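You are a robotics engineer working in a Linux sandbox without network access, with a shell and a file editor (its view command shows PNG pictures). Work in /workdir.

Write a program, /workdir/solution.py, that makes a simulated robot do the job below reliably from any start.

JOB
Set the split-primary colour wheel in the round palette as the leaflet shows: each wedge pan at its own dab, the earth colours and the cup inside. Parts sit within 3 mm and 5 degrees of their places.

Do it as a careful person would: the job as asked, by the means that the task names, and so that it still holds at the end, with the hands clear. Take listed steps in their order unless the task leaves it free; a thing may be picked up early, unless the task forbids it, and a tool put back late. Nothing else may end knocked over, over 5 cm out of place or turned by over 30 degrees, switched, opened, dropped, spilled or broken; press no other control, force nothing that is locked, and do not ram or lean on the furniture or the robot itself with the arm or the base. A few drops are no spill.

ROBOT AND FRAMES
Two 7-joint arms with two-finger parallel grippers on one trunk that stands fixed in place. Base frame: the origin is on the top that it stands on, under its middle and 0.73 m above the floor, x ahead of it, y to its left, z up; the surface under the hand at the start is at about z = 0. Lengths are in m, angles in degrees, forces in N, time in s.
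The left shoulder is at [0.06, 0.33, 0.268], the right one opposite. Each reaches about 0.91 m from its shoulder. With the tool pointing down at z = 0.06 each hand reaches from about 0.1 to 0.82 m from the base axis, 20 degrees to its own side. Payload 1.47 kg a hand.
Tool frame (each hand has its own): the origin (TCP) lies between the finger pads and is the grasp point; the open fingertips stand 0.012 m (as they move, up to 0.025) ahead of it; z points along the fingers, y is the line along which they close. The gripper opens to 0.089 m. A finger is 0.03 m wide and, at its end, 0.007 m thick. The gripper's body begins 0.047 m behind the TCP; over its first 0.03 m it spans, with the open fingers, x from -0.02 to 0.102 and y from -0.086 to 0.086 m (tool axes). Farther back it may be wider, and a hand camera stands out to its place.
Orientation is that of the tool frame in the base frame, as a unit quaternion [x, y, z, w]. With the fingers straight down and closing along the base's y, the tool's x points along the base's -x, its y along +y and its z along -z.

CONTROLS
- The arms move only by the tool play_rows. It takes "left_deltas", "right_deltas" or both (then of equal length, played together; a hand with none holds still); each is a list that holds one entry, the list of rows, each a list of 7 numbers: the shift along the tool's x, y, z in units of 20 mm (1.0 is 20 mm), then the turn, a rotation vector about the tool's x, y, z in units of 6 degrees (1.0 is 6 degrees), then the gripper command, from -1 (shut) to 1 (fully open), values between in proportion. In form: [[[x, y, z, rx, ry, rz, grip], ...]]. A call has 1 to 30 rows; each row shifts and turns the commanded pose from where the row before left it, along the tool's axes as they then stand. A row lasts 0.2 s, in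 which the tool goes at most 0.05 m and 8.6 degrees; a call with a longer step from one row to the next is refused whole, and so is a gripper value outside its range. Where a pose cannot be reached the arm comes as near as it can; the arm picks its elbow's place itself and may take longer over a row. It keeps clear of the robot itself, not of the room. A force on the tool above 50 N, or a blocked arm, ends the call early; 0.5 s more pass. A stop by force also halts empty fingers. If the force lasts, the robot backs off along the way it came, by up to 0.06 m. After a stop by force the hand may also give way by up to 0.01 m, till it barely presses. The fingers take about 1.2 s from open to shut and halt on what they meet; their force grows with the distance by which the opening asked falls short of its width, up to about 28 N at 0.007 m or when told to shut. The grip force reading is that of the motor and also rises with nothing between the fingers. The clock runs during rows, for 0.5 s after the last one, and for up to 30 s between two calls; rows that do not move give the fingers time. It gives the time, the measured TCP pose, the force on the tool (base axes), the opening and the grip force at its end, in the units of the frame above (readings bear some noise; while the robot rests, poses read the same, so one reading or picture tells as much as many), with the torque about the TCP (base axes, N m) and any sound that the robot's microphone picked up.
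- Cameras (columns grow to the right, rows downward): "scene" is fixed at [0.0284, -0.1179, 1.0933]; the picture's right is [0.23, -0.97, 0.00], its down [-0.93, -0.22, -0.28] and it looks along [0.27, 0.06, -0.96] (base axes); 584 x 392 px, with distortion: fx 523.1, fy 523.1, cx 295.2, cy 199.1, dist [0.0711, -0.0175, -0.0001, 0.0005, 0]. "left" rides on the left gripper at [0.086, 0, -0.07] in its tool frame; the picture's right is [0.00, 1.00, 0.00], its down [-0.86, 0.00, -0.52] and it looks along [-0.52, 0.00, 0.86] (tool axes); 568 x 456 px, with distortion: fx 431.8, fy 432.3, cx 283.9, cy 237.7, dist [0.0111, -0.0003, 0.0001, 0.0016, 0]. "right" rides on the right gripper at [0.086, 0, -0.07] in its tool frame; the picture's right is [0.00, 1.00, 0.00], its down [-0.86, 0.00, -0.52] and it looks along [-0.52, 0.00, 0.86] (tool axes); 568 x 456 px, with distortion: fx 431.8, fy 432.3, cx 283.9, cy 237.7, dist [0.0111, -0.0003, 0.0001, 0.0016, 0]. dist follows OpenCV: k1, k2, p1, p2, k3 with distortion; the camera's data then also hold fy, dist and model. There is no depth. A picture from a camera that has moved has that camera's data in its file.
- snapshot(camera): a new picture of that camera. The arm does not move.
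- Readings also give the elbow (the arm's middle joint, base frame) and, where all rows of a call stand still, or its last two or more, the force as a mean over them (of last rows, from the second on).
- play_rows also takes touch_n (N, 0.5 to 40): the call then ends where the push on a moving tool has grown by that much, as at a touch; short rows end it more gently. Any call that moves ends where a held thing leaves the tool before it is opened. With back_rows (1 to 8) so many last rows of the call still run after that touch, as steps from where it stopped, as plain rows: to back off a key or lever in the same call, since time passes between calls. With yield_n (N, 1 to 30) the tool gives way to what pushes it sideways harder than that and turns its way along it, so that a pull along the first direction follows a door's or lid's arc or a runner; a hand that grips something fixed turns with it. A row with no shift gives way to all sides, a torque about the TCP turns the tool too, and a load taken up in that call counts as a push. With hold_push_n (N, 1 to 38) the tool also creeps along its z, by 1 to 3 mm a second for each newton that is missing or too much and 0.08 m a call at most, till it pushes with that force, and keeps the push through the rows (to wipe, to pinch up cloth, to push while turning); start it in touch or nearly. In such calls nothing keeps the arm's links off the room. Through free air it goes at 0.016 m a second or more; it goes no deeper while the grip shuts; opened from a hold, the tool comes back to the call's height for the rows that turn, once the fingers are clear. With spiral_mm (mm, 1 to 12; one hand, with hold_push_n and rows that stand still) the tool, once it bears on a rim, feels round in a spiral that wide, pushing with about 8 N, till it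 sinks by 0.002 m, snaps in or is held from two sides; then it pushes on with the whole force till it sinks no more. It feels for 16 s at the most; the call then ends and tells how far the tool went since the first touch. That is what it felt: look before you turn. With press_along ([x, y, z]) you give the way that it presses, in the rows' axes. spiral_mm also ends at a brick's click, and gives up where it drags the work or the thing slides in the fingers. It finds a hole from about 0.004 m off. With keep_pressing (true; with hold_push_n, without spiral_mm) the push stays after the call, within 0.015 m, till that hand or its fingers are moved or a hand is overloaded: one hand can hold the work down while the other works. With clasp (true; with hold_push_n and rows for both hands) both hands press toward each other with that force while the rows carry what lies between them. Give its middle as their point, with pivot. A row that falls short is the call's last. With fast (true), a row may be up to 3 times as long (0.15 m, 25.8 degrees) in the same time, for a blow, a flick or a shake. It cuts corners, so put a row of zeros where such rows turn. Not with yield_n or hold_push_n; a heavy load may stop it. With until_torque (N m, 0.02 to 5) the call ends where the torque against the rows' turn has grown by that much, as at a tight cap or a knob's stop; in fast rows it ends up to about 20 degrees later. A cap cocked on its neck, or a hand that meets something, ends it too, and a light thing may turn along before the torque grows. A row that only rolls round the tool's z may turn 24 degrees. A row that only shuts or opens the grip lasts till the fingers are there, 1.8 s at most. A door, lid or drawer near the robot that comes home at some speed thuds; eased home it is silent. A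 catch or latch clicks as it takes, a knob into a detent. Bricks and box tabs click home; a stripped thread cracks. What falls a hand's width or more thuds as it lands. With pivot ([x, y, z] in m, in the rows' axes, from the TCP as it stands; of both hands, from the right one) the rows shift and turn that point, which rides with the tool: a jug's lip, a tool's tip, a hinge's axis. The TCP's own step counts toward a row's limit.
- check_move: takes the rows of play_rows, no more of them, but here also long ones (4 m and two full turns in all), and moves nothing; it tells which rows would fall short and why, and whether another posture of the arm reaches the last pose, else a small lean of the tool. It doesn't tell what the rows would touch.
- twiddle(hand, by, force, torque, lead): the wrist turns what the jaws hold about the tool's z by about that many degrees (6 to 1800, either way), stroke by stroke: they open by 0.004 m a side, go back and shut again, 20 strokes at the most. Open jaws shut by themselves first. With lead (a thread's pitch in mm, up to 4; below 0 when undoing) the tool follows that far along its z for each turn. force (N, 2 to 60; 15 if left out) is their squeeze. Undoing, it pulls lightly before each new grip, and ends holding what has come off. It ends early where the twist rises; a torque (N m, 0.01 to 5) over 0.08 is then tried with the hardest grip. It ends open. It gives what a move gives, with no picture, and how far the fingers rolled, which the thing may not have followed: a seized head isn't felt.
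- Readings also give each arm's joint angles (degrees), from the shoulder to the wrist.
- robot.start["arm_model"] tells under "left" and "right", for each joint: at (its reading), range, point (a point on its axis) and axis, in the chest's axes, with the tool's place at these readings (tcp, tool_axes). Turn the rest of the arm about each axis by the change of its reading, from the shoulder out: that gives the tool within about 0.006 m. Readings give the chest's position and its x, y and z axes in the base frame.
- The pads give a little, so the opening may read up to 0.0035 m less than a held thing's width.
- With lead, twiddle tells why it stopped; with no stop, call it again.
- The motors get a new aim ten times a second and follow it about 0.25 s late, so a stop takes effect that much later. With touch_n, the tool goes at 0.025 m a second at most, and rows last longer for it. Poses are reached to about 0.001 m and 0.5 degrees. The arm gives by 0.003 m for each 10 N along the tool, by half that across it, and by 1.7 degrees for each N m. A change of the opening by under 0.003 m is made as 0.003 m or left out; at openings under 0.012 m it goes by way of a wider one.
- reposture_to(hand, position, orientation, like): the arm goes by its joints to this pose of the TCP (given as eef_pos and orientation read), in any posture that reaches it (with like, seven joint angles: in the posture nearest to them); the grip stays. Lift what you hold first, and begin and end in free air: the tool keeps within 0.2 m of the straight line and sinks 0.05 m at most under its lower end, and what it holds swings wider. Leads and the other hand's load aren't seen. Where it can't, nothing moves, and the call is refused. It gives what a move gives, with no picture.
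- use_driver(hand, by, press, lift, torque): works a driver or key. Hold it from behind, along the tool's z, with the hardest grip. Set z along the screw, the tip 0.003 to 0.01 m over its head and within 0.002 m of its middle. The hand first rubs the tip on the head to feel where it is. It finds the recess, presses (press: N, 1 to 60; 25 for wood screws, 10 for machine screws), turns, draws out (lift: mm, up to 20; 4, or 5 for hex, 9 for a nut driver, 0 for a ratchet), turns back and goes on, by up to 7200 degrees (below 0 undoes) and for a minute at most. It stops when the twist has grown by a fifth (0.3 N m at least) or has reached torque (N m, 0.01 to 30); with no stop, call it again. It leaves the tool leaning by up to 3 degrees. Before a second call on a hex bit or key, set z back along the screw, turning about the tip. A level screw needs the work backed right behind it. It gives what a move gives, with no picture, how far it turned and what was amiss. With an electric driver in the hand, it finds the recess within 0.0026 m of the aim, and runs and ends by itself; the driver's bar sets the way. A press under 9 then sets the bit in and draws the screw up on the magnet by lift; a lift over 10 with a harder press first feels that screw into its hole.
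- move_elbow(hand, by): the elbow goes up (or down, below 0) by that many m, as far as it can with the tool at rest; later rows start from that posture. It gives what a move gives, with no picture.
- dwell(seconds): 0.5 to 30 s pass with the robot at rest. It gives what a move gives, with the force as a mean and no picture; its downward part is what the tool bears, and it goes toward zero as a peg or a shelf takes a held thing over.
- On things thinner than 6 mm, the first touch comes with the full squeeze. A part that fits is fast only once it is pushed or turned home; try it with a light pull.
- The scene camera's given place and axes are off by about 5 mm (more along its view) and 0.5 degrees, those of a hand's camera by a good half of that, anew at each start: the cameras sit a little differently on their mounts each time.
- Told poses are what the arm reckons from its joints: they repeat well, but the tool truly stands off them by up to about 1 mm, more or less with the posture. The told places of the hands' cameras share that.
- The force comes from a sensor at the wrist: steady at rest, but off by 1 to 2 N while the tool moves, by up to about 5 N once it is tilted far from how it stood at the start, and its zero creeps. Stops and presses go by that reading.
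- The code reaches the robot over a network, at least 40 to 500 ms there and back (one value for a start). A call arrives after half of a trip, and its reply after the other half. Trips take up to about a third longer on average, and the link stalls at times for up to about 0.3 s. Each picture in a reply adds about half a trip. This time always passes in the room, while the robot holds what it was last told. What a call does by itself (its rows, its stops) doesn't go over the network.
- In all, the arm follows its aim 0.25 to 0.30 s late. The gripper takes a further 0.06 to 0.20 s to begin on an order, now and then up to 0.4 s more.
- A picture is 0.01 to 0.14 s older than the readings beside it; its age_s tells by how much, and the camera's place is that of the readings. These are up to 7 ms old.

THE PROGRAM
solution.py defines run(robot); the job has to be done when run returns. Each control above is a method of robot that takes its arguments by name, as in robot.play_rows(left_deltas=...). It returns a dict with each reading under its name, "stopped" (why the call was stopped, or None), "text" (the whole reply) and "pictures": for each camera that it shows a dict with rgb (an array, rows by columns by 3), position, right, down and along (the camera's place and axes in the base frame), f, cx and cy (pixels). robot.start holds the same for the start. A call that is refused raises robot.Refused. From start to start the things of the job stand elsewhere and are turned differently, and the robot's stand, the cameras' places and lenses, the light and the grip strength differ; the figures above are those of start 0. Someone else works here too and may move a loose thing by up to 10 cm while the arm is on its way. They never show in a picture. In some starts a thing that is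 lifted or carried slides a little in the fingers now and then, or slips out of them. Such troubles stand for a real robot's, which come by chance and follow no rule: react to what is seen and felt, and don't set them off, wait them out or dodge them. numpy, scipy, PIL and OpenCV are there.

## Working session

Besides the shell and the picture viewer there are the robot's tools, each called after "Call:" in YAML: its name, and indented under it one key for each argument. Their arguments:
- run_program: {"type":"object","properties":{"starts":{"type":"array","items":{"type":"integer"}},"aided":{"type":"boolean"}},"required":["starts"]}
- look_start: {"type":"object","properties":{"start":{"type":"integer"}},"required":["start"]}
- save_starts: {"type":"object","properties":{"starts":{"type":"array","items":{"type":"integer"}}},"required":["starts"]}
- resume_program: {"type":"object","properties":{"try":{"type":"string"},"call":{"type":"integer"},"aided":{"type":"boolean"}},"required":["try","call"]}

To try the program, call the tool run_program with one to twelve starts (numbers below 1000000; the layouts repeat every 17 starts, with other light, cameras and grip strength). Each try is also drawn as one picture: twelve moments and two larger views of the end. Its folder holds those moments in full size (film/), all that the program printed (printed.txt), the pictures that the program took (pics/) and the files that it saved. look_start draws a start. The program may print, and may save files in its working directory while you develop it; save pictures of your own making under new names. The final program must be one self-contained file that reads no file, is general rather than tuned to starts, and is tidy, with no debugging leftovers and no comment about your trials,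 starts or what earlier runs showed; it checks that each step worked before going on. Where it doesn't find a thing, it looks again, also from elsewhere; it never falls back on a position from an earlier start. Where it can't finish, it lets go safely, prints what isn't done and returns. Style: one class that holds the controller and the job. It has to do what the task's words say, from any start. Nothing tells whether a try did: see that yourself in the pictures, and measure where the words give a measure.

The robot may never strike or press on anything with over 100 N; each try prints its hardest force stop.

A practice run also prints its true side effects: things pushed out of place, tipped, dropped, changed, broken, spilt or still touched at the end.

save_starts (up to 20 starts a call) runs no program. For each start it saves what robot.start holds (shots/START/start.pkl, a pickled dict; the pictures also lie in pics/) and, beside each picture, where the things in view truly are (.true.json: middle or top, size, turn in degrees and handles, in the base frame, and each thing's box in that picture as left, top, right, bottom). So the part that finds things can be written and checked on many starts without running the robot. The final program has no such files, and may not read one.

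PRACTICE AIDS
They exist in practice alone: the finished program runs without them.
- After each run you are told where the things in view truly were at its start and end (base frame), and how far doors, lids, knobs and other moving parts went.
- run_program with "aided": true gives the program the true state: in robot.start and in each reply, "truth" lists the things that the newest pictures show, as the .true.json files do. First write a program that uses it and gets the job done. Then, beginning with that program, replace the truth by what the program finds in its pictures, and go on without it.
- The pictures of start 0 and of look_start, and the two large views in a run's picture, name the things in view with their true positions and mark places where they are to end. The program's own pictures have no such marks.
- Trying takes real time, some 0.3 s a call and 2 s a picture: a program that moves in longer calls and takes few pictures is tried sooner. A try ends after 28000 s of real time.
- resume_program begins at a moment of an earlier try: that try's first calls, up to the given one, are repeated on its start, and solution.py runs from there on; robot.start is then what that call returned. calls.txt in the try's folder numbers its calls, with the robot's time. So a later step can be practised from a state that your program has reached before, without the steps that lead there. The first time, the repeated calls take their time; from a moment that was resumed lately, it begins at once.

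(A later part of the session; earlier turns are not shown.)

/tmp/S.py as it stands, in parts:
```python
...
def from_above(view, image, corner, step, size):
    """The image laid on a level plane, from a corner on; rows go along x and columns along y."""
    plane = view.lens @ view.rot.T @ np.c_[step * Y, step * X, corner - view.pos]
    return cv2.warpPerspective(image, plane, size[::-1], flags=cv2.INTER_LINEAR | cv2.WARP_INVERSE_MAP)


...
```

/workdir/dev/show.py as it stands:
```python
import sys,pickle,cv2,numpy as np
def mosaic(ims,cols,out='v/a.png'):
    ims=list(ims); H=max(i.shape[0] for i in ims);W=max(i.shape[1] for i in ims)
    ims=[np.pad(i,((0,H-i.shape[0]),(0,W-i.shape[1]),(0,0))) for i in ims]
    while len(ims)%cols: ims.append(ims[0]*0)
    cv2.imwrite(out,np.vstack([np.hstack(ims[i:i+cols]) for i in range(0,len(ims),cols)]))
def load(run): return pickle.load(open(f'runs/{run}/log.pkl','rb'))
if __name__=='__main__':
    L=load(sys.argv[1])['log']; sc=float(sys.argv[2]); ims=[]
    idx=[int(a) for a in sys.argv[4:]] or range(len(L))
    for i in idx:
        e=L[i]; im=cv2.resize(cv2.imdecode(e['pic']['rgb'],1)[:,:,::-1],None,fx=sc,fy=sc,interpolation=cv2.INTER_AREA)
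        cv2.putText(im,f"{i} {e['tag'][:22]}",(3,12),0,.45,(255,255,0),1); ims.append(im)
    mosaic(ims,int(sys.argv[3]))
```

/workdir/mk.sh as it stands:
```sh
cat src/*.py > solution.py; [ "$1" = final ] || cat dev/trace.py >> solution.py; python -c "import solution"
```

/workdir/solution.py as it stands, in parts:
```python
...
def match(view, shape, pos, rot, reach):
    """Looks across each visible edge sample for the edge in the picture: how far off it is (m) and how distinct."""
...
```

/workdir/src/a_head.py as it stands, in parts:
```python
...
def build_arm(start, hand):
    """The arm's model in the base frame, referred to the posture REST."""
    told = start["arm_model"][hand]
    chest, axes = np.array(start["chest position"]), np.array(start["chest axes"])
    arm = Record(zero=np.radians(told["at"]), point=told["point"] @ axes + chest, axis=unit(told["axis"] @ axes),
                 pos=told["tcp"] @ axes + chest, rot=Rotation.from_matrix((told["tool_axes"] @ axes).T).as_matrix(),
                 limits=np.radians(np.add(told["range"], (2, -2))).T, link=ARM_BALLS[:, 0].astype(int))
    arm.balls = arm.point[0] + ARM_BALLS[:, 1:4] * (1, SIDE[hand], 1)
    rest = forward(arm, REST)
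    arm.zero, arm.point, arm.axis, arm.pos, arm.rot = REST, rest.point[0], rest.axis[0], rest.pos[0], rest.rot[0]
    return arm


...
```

```bash
cd /workdir && grep -n -E "PLAN|INJECT|forget|enlist|NO |STOP|SHOVE|spot" runs/028_start2000/trace.txt | tail -30; tail -60 runs/028_start2000/trace.txt | cut -c1-150
```

```text
106: 409 #53 forget yellow ochre still_held
110: 440 #59   enlist yellow ochre 16
111: 440 #59 PLAN yellow ochre 180.0 left final False cost 22.1 w 0.030 open 0.046 tooltilt 30 up [-0.5  0.9 -0. ] cpu 0.3
113: 452 #60   spot (array([405.3, 543.5,  28.9]), 60.0, array([ -56.,    4.,    0.,  151.,   88.,   57., -150.]))
114: 466 #60 forget yellow ochre set_down
117: 494 #65   enlist yellow ochre 16
118: 494 #65 PLAN yellow ochre 90.0 left final False cost 12.2 w 0.030 open 0.046 tooltilt 30 up [0. 0. 1.] cpu 0.3
120: 506 #66 STOP play_rows 307 stopped in row 5 (left hand): the held thing left the tool; the commanded pose is now the measured one [0.4457, 0.5295, 0.0834]
121: 507 #66 forget yellow ochre still_held
122: 507 #66 NO PICK yellow ochre 0.0217
126: 543 #74   enlist yellow ochre 16
127: 543 #74 PLAN yellow ochre 90.0 left final False cost 12.2 w 0.030 open 0.046 tooltilt 30 up [0. 0. 1.] cpu 0.3
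129: 557 #75   spot (array([294.1, 564.6,  29.4]), 60.0, array([-27.,  28.,   0., 112., -24.,  96., 163.]))
130: 570 #75 forget yellow ochre set_down
132: 588 #78   enlist yellow ochre 16
133: 588 #78 PLAN yellow ochre 0.0 left final True cost 1.8 w 0.030 open 0.046 tooltilt 0 up [0. 0. 1.] cpu 0.7
136: 605 #79 INJECT yellow ochre
137: 605 #79 forget yellow ochre still_held
141: 645 #87   enlist yellow ochre 16
142: 645 #87 PLAN yellow ochre 90.0 left final False cost 13.7 w 0.030 open 0.046 tooltilt 0 up [0.  0.5 0.9] cpu 0.3
144: 659 #88   spot (array([201. , 594. ,  28.9]), 60.0, array([-37.,  19.,   0., 128., -31.,  88., 161.]))
145: 672 #88 forget yellow ochre set_down
147: 689 #91   enlist yellow ochre 16
148: 689 #91 PLAN yellow ochre 0.0 left final True cost 1.8 w 0.030 open 0.046 tooltilt 0 up [0. 0. 1.] cpu 0.9
153: 715 #94 PLAN cool grey 0.0 left final True cost 1.8 w 0.030 open 0.046 tooltilt 0 up [0. 0. 1.] cpu 0.8
158: 740 #97 PLAN indigo 0.0 left final True cost 2.4 w 0.030 open 0.046 tooltilt 0 up [0. 0. 1.] cpu 1.0
164: 772 #100 PLAN sap green 0.0 right final True cost 1.9 w 0.030 open 0.046 tooltilt 0 up [0. 0. 1.] cpu 1.7
169: 800 #103 PLAN steel cup 90.0 right final False cost 16.0 w 0.036 open 0.045 tooltilt 15 up [-0.1  0.5  0.9] cpu 0.4
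172: 821 #104 INJECT steel cup
173: 821 #104 forget steel cup still_held
 706 #93   pal True q0.59 [-1.2  0.5  0. ]
 715 #94   track yellow ochre True q0.52 free 0.51 moved [-0.1 -0.1  0. ] off [-0.1 -0.1  0. ]
 715 #94 PLAN cool grey 0.0 left final True cost 1.8 w 0.030 open 0.046 tooltilt 0 up [0. 0. 1.] cpu 0.8
 719 #95   track cool grey True q0.83 free 0.84 moved [-0.2  0.4  0. ]
 730 #96   inhand q0.41 free 0.42 d1.1 [-0.9 -0.9  0.1] [-0.1 -1.  -0. ] 0.0297
 730 #96   pal True q0.65 [ 0.1 -0.1  0. ]
 740 #97   track cool grey True q0.52 free 0.53 moved [-1.2  0.2  0. ] off [-1.2  0.2  0. ]
 740 #97 PLAN indigo 0.0 left final True cost 2.4 w 0.030 open 0.046 tooltilt 0 up [0. 0. 1.] cpu 1.0
 748 #98   track indigo True q0.84 free 0.85 moved [0.6 1.5 0. ]
 757 #98 REFUSED reposture_to it found no way there; nothing moved
 763 #99   inhand q0.47 free 0.46 d1.6 [ 0.3 -1.   0.6] [-0.1 -0.9 -0. ] 0.0297
 763 #99   pal True q0.58 [-0.   0.4  0. ]
 772 #100   track indigo True q0.57 free 0.57 moved [-1.1  0.1  0. ] off [-1.1  0.1  0. ]
 772 #100 PLAN sap green 0.0 right final True cost 1.9 w 0.030 open 0.046 tooltilt 0 up [0. 0. 1.] cpu 1.7
 780 #101   track sap green True q0.84 free 0.85 moved [ 1.  -0.4  0. ]
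 791 #102   inhand q0.54 free 0.54 d0.5 [0. 0. 0.] [0. 0. 0.] 0.0297
 791 #102   pal True q0.77 [-0.1 -0.1  0. ]
 800 #103   track sap green True q0.67 free 0.68 moved [-0.2  1.   0. ] off [-0.2  1.   0. ]
 800 #103 PLAN steel cup 90.0 right final False cost 16.0 w 0.036 open 0.045 tooltilt 15 up [-0.1  0.5  0.9] cpu 0.4
 808 #104   track steel cup True q0.70 free 0.71 moved [ 0.3  0.  -0. ]
 818 #104 SOUND ['heard: thud']
 821 #104 INJECT steel cup
 821 #104 forget steel cup still_held
 837 #107   pal True q0.76 [ 0.3 -0.2  0. ]
 837 #107   rec [254.  53.] None
 837 #107   rec [280.  -7.] None
 837 #107   rec [280. 113.] None
 837 #107   rec [340. -31.] wedge [352.2 -64.8  36.2] t152.2 q0.31 s8 cNone
 837 #107   rec [340.  53.] None
 837 #107   rec [340. 139.] None
 837 #107   rec [400.  -7.] None
 837 #107   rec [400. 113.] None
 837 #107   rec [424.  53.] None
 837 #107   rec [ 472. -363.] None
 855 #110   rec [352. -65.] None
 922 #121   pal True q0.86 [-0.2 -0.1 -0. ]
 922 #121   rec [474. 487.] None
 922 #121   rec [254.  53.] None
 922 #121   rec [278.  -7.] None
 922 #121   rec [278. 113.] None
 922 #121   rec [338. -31.] None
 922 #121   rec [338.  53.] None
 922 #121   rec [338. 139.] None
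 922 #121   rec [400.  -7.] None
 922 #121   rec [400. 113.] None
 922 #121   rec [424.  53.] None
 922 #121   rec [ 472. -377.] None
 922 #121   rec [206. 485.] None
1005 #132   pal True q0.85 [-0.1 -0.2  0. ]
1005 #132   rec [254.  53.] None
1005 #132   rec [278.  -7.] None
1005 #132   rec [278. 113.] None
1005 #132   rec [338. -31.] None
1005 #132   rec [338.  53.] None
1005 #132   rec [338. 139.] None
1005 #132   rec [398.  -7.] None
1005 #132   rec [398. 113.] None
1005 #132   rec [424.  53.] None
1005 #132   rec [474. 485.] None
1005 #132   rec [ 472. -377.] None
```

View /workdir/runs/028_start2000/film.png

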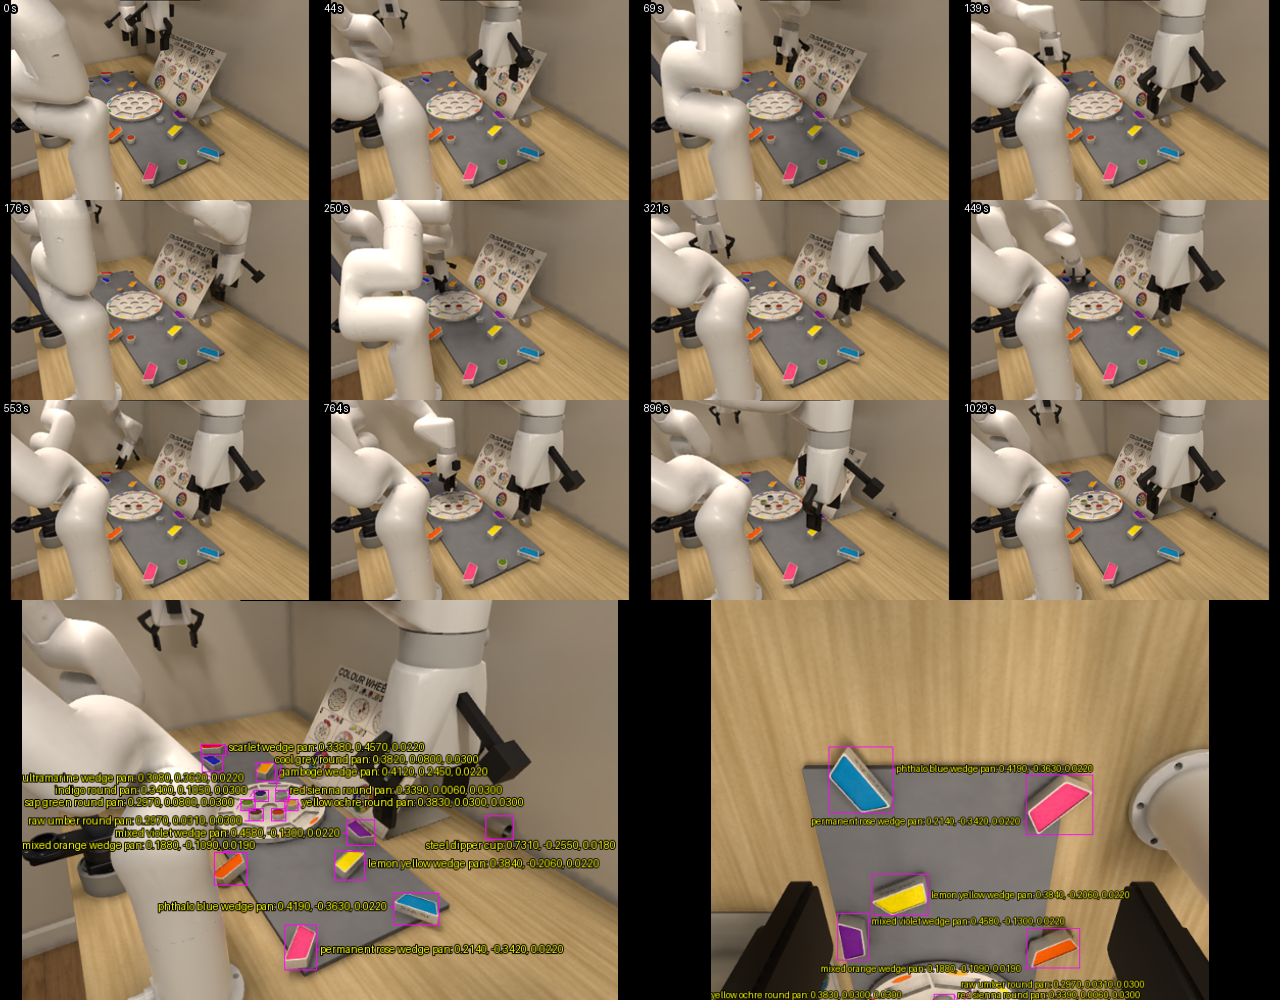

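```bash
cd /workdir && ls dev shots | head -100; cat dev/off.py; grep -l -i wall dev/* 2>/dev/null; df -h /workdir | tail -1
```

```text
dev:
base.py
cal0.pkl
chk.py
cmp.py
collect.py
dur.py
ed.py
final_v1.py
kin.py
meas.py
mem.py
off.py
probe_head.py
rect.py
reg.py
res.py
show.py
trace.py

shots:
0
1
10
11
12
13
14
15
16
2
3
4
5
6
7
8
9
import sys,os,time,glob,types; sys.path.insert(0,'dev')
from show import *
np.set_printoptions(precision=3,suppress=True,linewidth=190)
S=types.ModuleType('S'); src=''.join(open(f).read() for f in sorted(glob.glob('src/*.py'))); open('/tmp/S.py','w').write(src); exec(compile(src,'/tmp/S.py','exec'),S.__dict__)
RUNS=['007_start0','007_start6']+['008_start%d'%i for i in (1,2,8,10,11,13)]
class Fake:
    Refused=KeyError
    def dwell(s,**k): return s.e['reading']
    def snapshot(s,camera): return {'pictures':{camera:dict(s.e['pic'],rgb=cv2.imdecode(s.e['pic']['rgb'],1))}}
def setup(run):
    D=load(run); r=Fake(); r.start=D['start']; s=S.ColourWheel(r); s.D=D; s.truth={t['name']:t for e in D['log'] for t in e['truth'] or []}
    return s
def view(s,i):
    s.robot.e=s.D['log'][i]; v=s.snap(s.robot.e['hand']); v.i=i; v.tag=s.robot.e['tag']; return v
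def overlay(v,things,centre=None,half=.05,size=300,dots=True):
    if centre is None: o=np.zeros(2); k=size/568; W,H=size,int(456*k)
    else:
        c=S.project(v,centre); h=half*v.lens[0,0]/S.length(centre-v.pos); o=c-h; k=size/2/h; W=H=size
    im=v.rgb/S.GAIN*(0.6+0.4*v.clear[...,None])
    im=cv2.warpAffine(im,np.array([[k,0,-o[0]*k],[0,k,-o[1]*k]]),(W,H),flags=cv2.INTER_CUBIC).clip(0,255).astype('u1')[:,:,::-1].copy()
    for t in things if dots else []:
        m=S.match(v,t.shape,t.pos[None],t.rot[None],.001)
        for p,q,w in zip(S.project(v,m.points),m.merit,m.weight):
            if w>0: cv2.circle(im,tuple(((p-o)*k*8).round().astype(int)),8,(0,255,0) if q>.35 else (0,0,255),-1,cv2.LINE_AA,3)
    return im
def calib(s,quiet=True):
    L=s.D['log']
    for h in S.HANDS:
        sg=[]
        for i,e in enumerate(L):
            if e['tag']=='pal' and e['hand']==h:
                v=view(s,i); f=s.see_palette(v,s.D['centre'],.05)
                if f: sg.append((v,f))
        s.palette=s.calibrate(sg); out=[]
        for v,f in sg:
            s.correct(v); g=S.refit([v],s.palette,(.002,.001,.0005),(.01,.01,.005,.01,.01,.1)); out.append(((g.pos-s.palette.pos)*1000).round(1))
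        if not quiet: print('  ',h,[round(float(f.quality),2) for v,f in sg],s.mount[h][:3]*1e3,np.degrees(s.mount[h][3:]),(s.palette.pos-s.D['centre'])[:2]*1e3,np.degrees(S.between(np.eye(3),s.palette.rot)[2]).round(2),abs(np.array(out)).max(0))
    s.board=S.Record(pos=s.palette.pos*(1,1,0),rot=s.palette.rot)
def restore(run,i):
    s=setup(run); e=s.D['log'][i]; st=e['state']; sh=dict(S.SHAPES,palette=S.PALETTE,leaflet=S.LEAFLET)
    mk=lambda d: d and S.Record(**{k:(sh[v] if k=='shape' else v) for k,v in d.items()})
    s.parts=[mk(d) for d in st['parts']]; s.palette,s.board,s.leaflet=(mk(st[k]) for k in('palette','board','leaflet'))
    s.held=st['held'] and s.named(st['held']); s.mount=dict(st['mount']); s.grey=dict(st['grey']); s.reading=e['reading']; s.active=e['hand']
    s.aim={h:s.tool(h) for h in S.HANDS}
    return s
def truth(s,i,name):
    w=name.split(); return next((t for t in s.D['log'][i]['truth'] if w[-1] in t['name'] and w[0] in t['name']),None)
dev/final_v1.py
/dev/vda        252G  7.1G   75G   9% /
```

```bash
cd /workdir && for r in runs/028*; do echo $r; grep -E "NEAR|STOP|LEANT|NO TRAVEL|SHOVE|INJECT|None cpu|pal False|final False" $r/trace.txt | cut -c1-140; done
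```

```text
runs/028_start1031
 362 #45 INJECT indigo [-29.1   5.6  -0. ]
 398 #49 INJECT indigo [-64.7 -21.2  -0. ]
 462 #56 INJECT sap green [1.1 8.1 0. ]
 504 #62 PLAN steel cup 89.1 right final False cost 16.4 w 0.036 open 0.041 tooltilt 15 up [-0.1  0.5  0.9] cpu 0.5
 776 #90 PLAN mixed green 90.0 left final False cost 18.3 w 0.020 open 0.036 tooltilt 60 up [-0.3  0.6  0.7] cpu 0.4
runs/028_start2000
 257 #32 INJECT yellow ochre
 340 #46 PLAN yellow ochre 180.0 left final False cost 21.9 w 0.030 open 0.046 tooltilt 30 up [ 1.   0.3 -0. ] cpu 0.3
 391 #52 PLAN yellow ochre 90.0 left final False cost 12.2 w 0.030 open 0.046 tooltilt 30 up [0. 0. 1.] cpu 0.3
 409 #53 INJECT yellow ochre
 440 #59 PLAN yellow ochre 180.0 left final False cost 22.1 w 0.030 open 0.046 tooltilt 30 up [-0.5  0.9 -0. ] cpu 0.3
 494 #65 PLAN yellow ochre 90.0 left final False cost 12.2 w 0.030 open 0.046 tooltilt 30 up [0. 0. 1.] cpu 0.3
 506 #66 STOP play_rows 307 stopped in row 5 (left hand): the held thing left the tool; the commanded pose is now the measured one [0.4457, 
 543 #74 PLAN yellow ochre 90.0 left final False cost 12.2 w 0.030 open 0.046 tooltilt 30 up [0. 0. 1.] cpu 0.3
 605 #79 INJECT yellow ochre
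 645 #87 PLAN yellow ochre 90.0 left final False cost 13.7 w 0.030 open 0.046 tooltilt 0 up [0.  0.5 0.9] cpu 0.3
 800 #103 PLAN steel cup 90.0 right final False cost 16.0 w 0.036 open 0.045 tooltilt 15 up [-0.1  0.5  0.9] cpu 0.4
 821 #104 INJECT steel cup
runs/028_start2017
 374 #45 PLAN steel cup 89.2 right final False cost 16.1 w 0.036 open 0.045 tooltilt 15 up [-0.1  0.5  0.9] cpu 0.4
 660 #73 PLAN mixed green 90.0 left final False cost 18.2 w 0.020 open 0.036 tooltilt 60 up [-0.3  0.6  0.7] cpu 0.4
 718 #79 PLAN mixed green 90.0 left final False cost 15.4 w 0.020 open 0.036 tooltilt 15 up [-0.6 -0.2  0.7] cpu 0.2
 803 #87 STOP play_rows 520 stopped in row 6 (right hand): the held thing left the tool; the commanded pose is now the measured one [0.1796,
 845 #95 PLAN mixed orange 90.0 right final False cost 15.8 w 0.020 open 0.036 tooltilt 15 up [-0.6 -0.2  0.7] cpu 0.3
 864 #96 INJECT mixed orange
 894 #102 PLAN mixed orange 180.0 None cpu 0.4
 894 #102 SHOVE mixed orange ('right', array([ 67.6, -99.5,  30. , 110. , -57.1,  30. ]), 45.0) cpu 89.3
 982 #109 PLAN mixed orange 180.0 None cpu 0.4
 982 #109 SHOVE mixed orange ('right', array([100.8, -62.3,  30. , 143.2, -19.8,  30. ]), 45.0) cpu 24.7
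1061 #116 PLAN mixed orange 180.0 left final False cost 21.9 w 0.031 open 0.047 tooltilt 30 up [ 0.3  0.9 -0. ] cpu 0.3
1122 #122 PLAN mixed orange 90.0 left final False cost 13.3 w 0.031 open 0.047 tooltilt 48 up [0. 0. 1.] cpu 0.3
runs/028_start2021
 241 #29 PLAN indigo 0.0 left final False cost 13.7 w 0.030 open 0.046 tooltilt 60 up [0. 0. 1.] cpu 1.4
 365 #40 INJECT steel cup
 411 #48 PLAN steel cup 89.2 right final False cost 11.7 w 0.036 open 0.052 tooltilt 29 up [0. 0. 1.] cpu 0.9
 570 #62 INJECT lemon yellow
 605 #68 PLAN lemon yellow 180.0 right final False cost 21.0 w 0.031 open 0.047 tooltilt 30 up [ 0.3 -0.9 -0. ] cpu 0.3
 658 #74 PLAN lemon yellow 90.0 right final False cost 12.4 w 0.031 open 0.047 tooltilt 36 up [0. 0. 1.] cpu 0.3
 855 #93 PLAN mixed green 0.0 left final False cost 11.8 w 0.031 open 0.047 tooltilt 15 up [0. 0. 1.] cpu 0.7
 876 #94 INJECT mixed green
 895 #97 PLAN mixed green 0.0 left final False cost 11.6 w 0.031 open 0.047 tooltilt 15 up [0. 0. 1.] cpu 0.7
 919 #98 INJECT mixed green
 966 #106 PLAN mixed green 90.0 left final False cost 15.3 w 0.020 open 0.036 tooltilt 15 up [-0.6 -0.2  0.7] cpu 0.2
 984 #107 INJECT mixed green
1049 #115   pal False q0.40 [0. 0. 0.]
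runs/028_start2028
 332 #38 PLAN indigo 0.0 left final False cost 11.7 w 0.030 open 0.046 tooltilt 30 up [0. 0. 1.] cpu 2.3
 407 #45 PLAN sap green 90.0 right final False cost 12.0 w 0.030 open 0.046 tooltilt 30 up [0. 0. 1.] cpu 0.6
 513 #55 PLAN permanent rose 1.0 right final False cost 12.4 w 0.031 open 0.047 tooltilt 29 up [0. 0. 1.] cpu 1.1
 537 #59 PLAN permanent rose 0.0 right final False cost 12.2 w 0.031 open 0.047 tooltilt 30 up [0. 0. 1.] cpu 1.1
 564 #60 INJECT permanent rose
 638 #67 INJECT scarlet
 681 #75 PLAN scarlet 90.0 left final False cost 15.3 w 0.020 open 0.036 tooltilt 15 up [0.6 0.2 0.7] cpu 0.2
 807 #86 INJECT gamboge
 844 #92 PLAN gamboge 180.0 left final False cost 21.0 w 0.031 open 0.047 tooltilt 30 up [ 0.3  0.9 -0. ] cpu 0.2
 902 #98 PLAN gamboge 90.0 left final False cost 12.4 w 0.031 open 0.047 tooltilt 36 up [0. 0. 1.] cpu 0.3
 924 #99 INJECT gamboge
 960 #105 PLAN gamboge 180.0 left final False cost 21.3 w 0.031 open 0.047 tooltilt 45 up [ 0.3 -0.9 -0. ] cpu 0.2
1026 #111 PLAN gamboge 90.0 left final False cost 12.4 w 0.031 open 0.047 tooltilt 36 up [0. 0. 1.] cpu 0.2
1095 #116 INJECT gamboge
1144 #124 PLAN gamboge 90.0 left final False cost 15.4 w 0.020 open 0.036 tooltilt 15 up [ 0.6 -0.2  0.7] cpu 0.3
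1239 #132 STOP reposture_to 713 stopped (right hand): the held thing left the tool; the commanded pose is now the measured one [0.4555, -0.2
1242 #132 NO TRAVEL right [  65.   13.    0.  122.    0.   45. -165.]
1286 #140 PLAN phthalo blue 90.0 right final False cost 15.4 w 0.020 open 0.036 tooltilt 15 up [-0.6  0.2  0.7] cpu 0.4
1444 #156   pal False q0.42 [0. 0. 0.]
runs/028_start2030
 166 #27 PLAN raw umber 90.0 left final False cost 13.8 w 0.030 open 0.046 tooltilt 0 up [0.  0.5 0.9] cpu 0.3
 334 #41 INJECT cool grey
 426 #50 PLAN sap green 90.0 right final False cost 12.0 w 0.030 open 0.046 tooltilt 30 up [0. 0. 1.] cpu 0.7
 446 #51 INJECT sap green
 480 #55 INJECT sap green
 514 #61 PLAN sap green 180.0 right final False cost 21.9 w 0.030 open 0.046 tooltilt 30 up [ 1. -0. -0.] cpu 0.5
 532 #62 INJECT sap green
 567 #66 INJECT sap green
 901 #100 PLAN mixed green 0.0 left final False cost 11.6 w 0.031 open 0.047 tooltilt 15 up [0. 0. 1.] cpu 0.6
```

```bash
cd /workdir && cat > /tmp/wall.py <<'E'
from dev.off import *
import pickle
C={}
for l in (0,3,4,8,9,12,14): C[l]=(.34,-.045)
C.update({1:(.34,-.095),2:(.29,-.145),6:(.34,-.195),10:(.29,-.095),16:(.29,-.045)})
for l in (5,7,11,13,15): C[l]=(.34,.055)
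ims=[]
for l in (0,2,6,10,16,11):
    d=pickle.load(open('shots/%d/start.pkl'%l,'rb')); p=d['pictures']['scene']
    K=np.array([[p['f'],0,p['cx']-.5],[0,p.get('fy',p['f']),p['cy']-.5],[0,0,1]])
    im=cv2.undistort(np.asarray(p['rgb']),K,np.array(p['dist']))
    v=S.Record(pos=np.array(p['position']),rot=np.c_[p['right'],p['down'],p['along']],lens=K)
    c=np.r_[C[l],0]
    top=S.from_above(v,im,c+(-.5,-.9,0),.003,(370,600))[:,:,::-1].copy()
    for x in (.385,.41): cv2.line(top,(0,int((x+.5)/.003)),(60,int((x+.5)/.003)),(0,0,255)); cv2.line(top,(150,int((x+.5)/.003)),(170,int((x+.5)/.003)),(0,0,255))
    cv2.line(top,(int((.668+.9)/.003),100),(int((.668+.9)/.003),200),(0,0,255))
    cv2.putText(top,str(l),(5,20),0,.7,(255,255,255),2)
    ims.append(top)
cv2.imwrite('/tmp/wall.png',np.vstack([np.hstack(ims[k:k+2]) for k in (0,2,4)]))
E
python /tmp/wall.py 2>&1 | tail -3 || true; cp /tmp/wall.py dev/wall.py; python -c "import dev.wall"
```

```text
(no output)
```

View /tmp/wall.png

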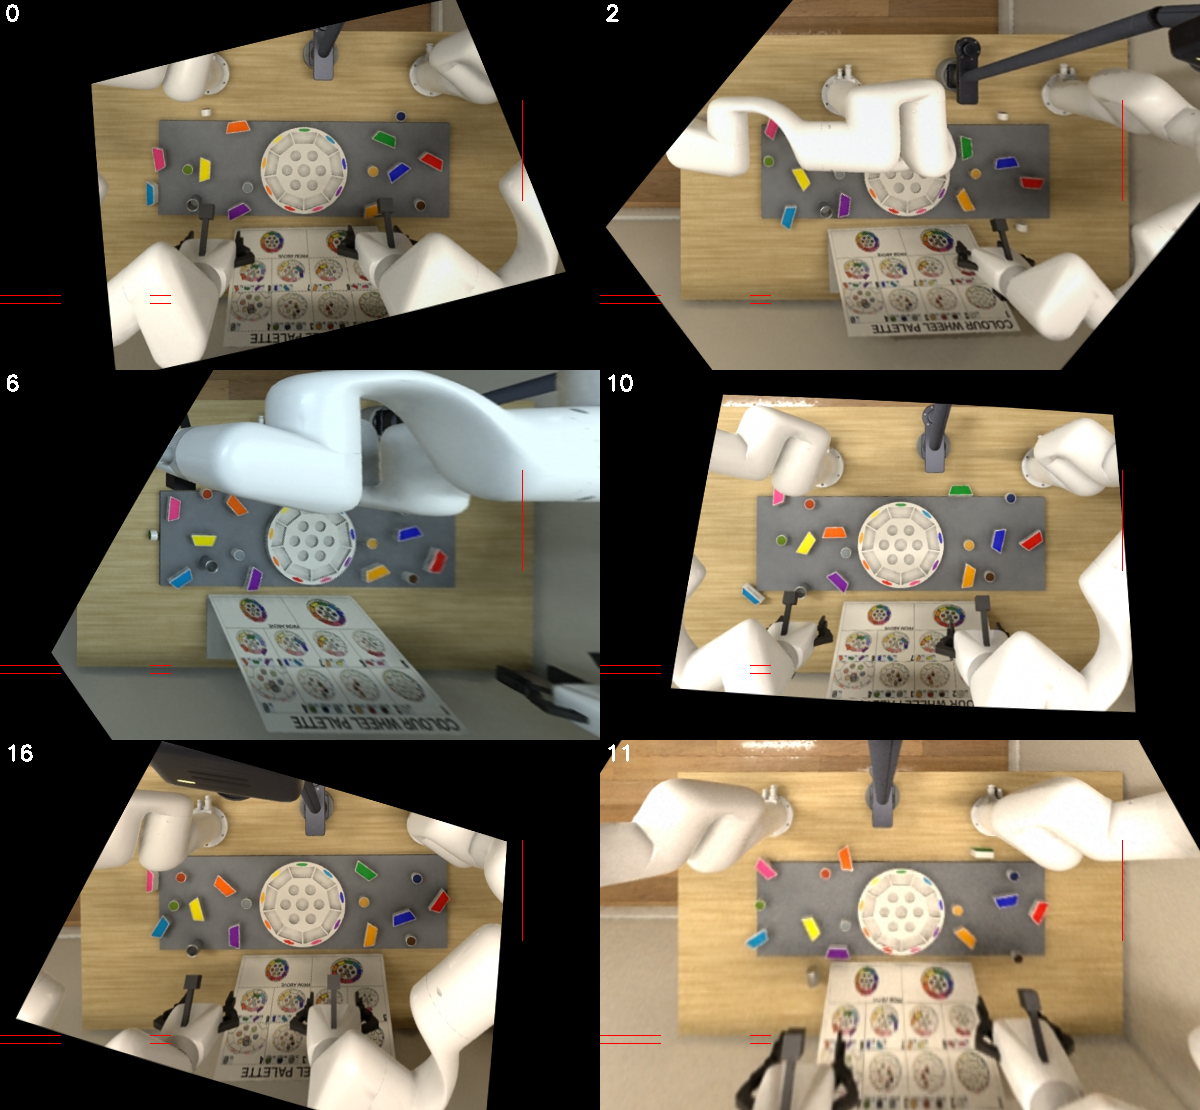

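```bash
cd /workdir && sh mk.sh final && wc -l solution.py && awk 'length>120' solution.py | wc -l; grep -n -i -E "truth|pickle|open\(|trace|import os|trial|earlier run" solution.py; python -m pyflakes solution.py 2>&1 | head; grep -n "print(" solution.py; grep -n "^class " solution.py; md5sum solution.py; cp solution.py dev/final_v2.py; python -c "
import random; random.seed(5); print([random.randrange(200,58000)*17+l for l in range(17)])"
```

```text
1585 solution.py
0
python3.13: No module named pyflakes
1580:                print("Stopped:", trouble)
1581:        print("Not done: " + ", ".join(self.undone()) if self.undone() else "The colour wheel is set.")
597:class ColourWheel:
915df119076ffd9c21ae5c84f5506d8e  solution.py
[697374, 287981, 829823, 402835, 889325, 772638, 940939, 827720, 729835, 593921, 35710, 939652, 522167, 867914, 280871, 726442, 61182]
```

```bash
cd /workdir && sed -n 592,599p solution.py; python - <<'E'
import ast,re
src=open('solution.py').read(); t=ast.parse(src)
names=[n.name for n in ast.walk(t) if isinstance(n,ast.FunctionDef)]+[n.id for s in t.body if isinstance(s,ast.Assign) for x in s.targets for n in ast.walk(x) if isinstance(n,ast.Name)]
print('unused',[n for n in names if len(re.findall(r'\b'+n+r'\b',src))<2])
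L=src.split('\n')
print([i for i,l in enumerate(L) if re.match(r'(def|class) ',l) and not (L[i-1]=='' and L[i-2]=='')])
E
```

```text
                found.append(Record(pos=pos, rot=frame, least=least, most=most, final=final, up=up,
                                    cost=cost + extra + (1 - steep) + (1 - cover) + 2 * abs(frame[:, 1] @ up_now)))
    return found


class ColourWheel:
    """The controller of the two arms, and the job that they do."""

unused ['__init__']
[]
```

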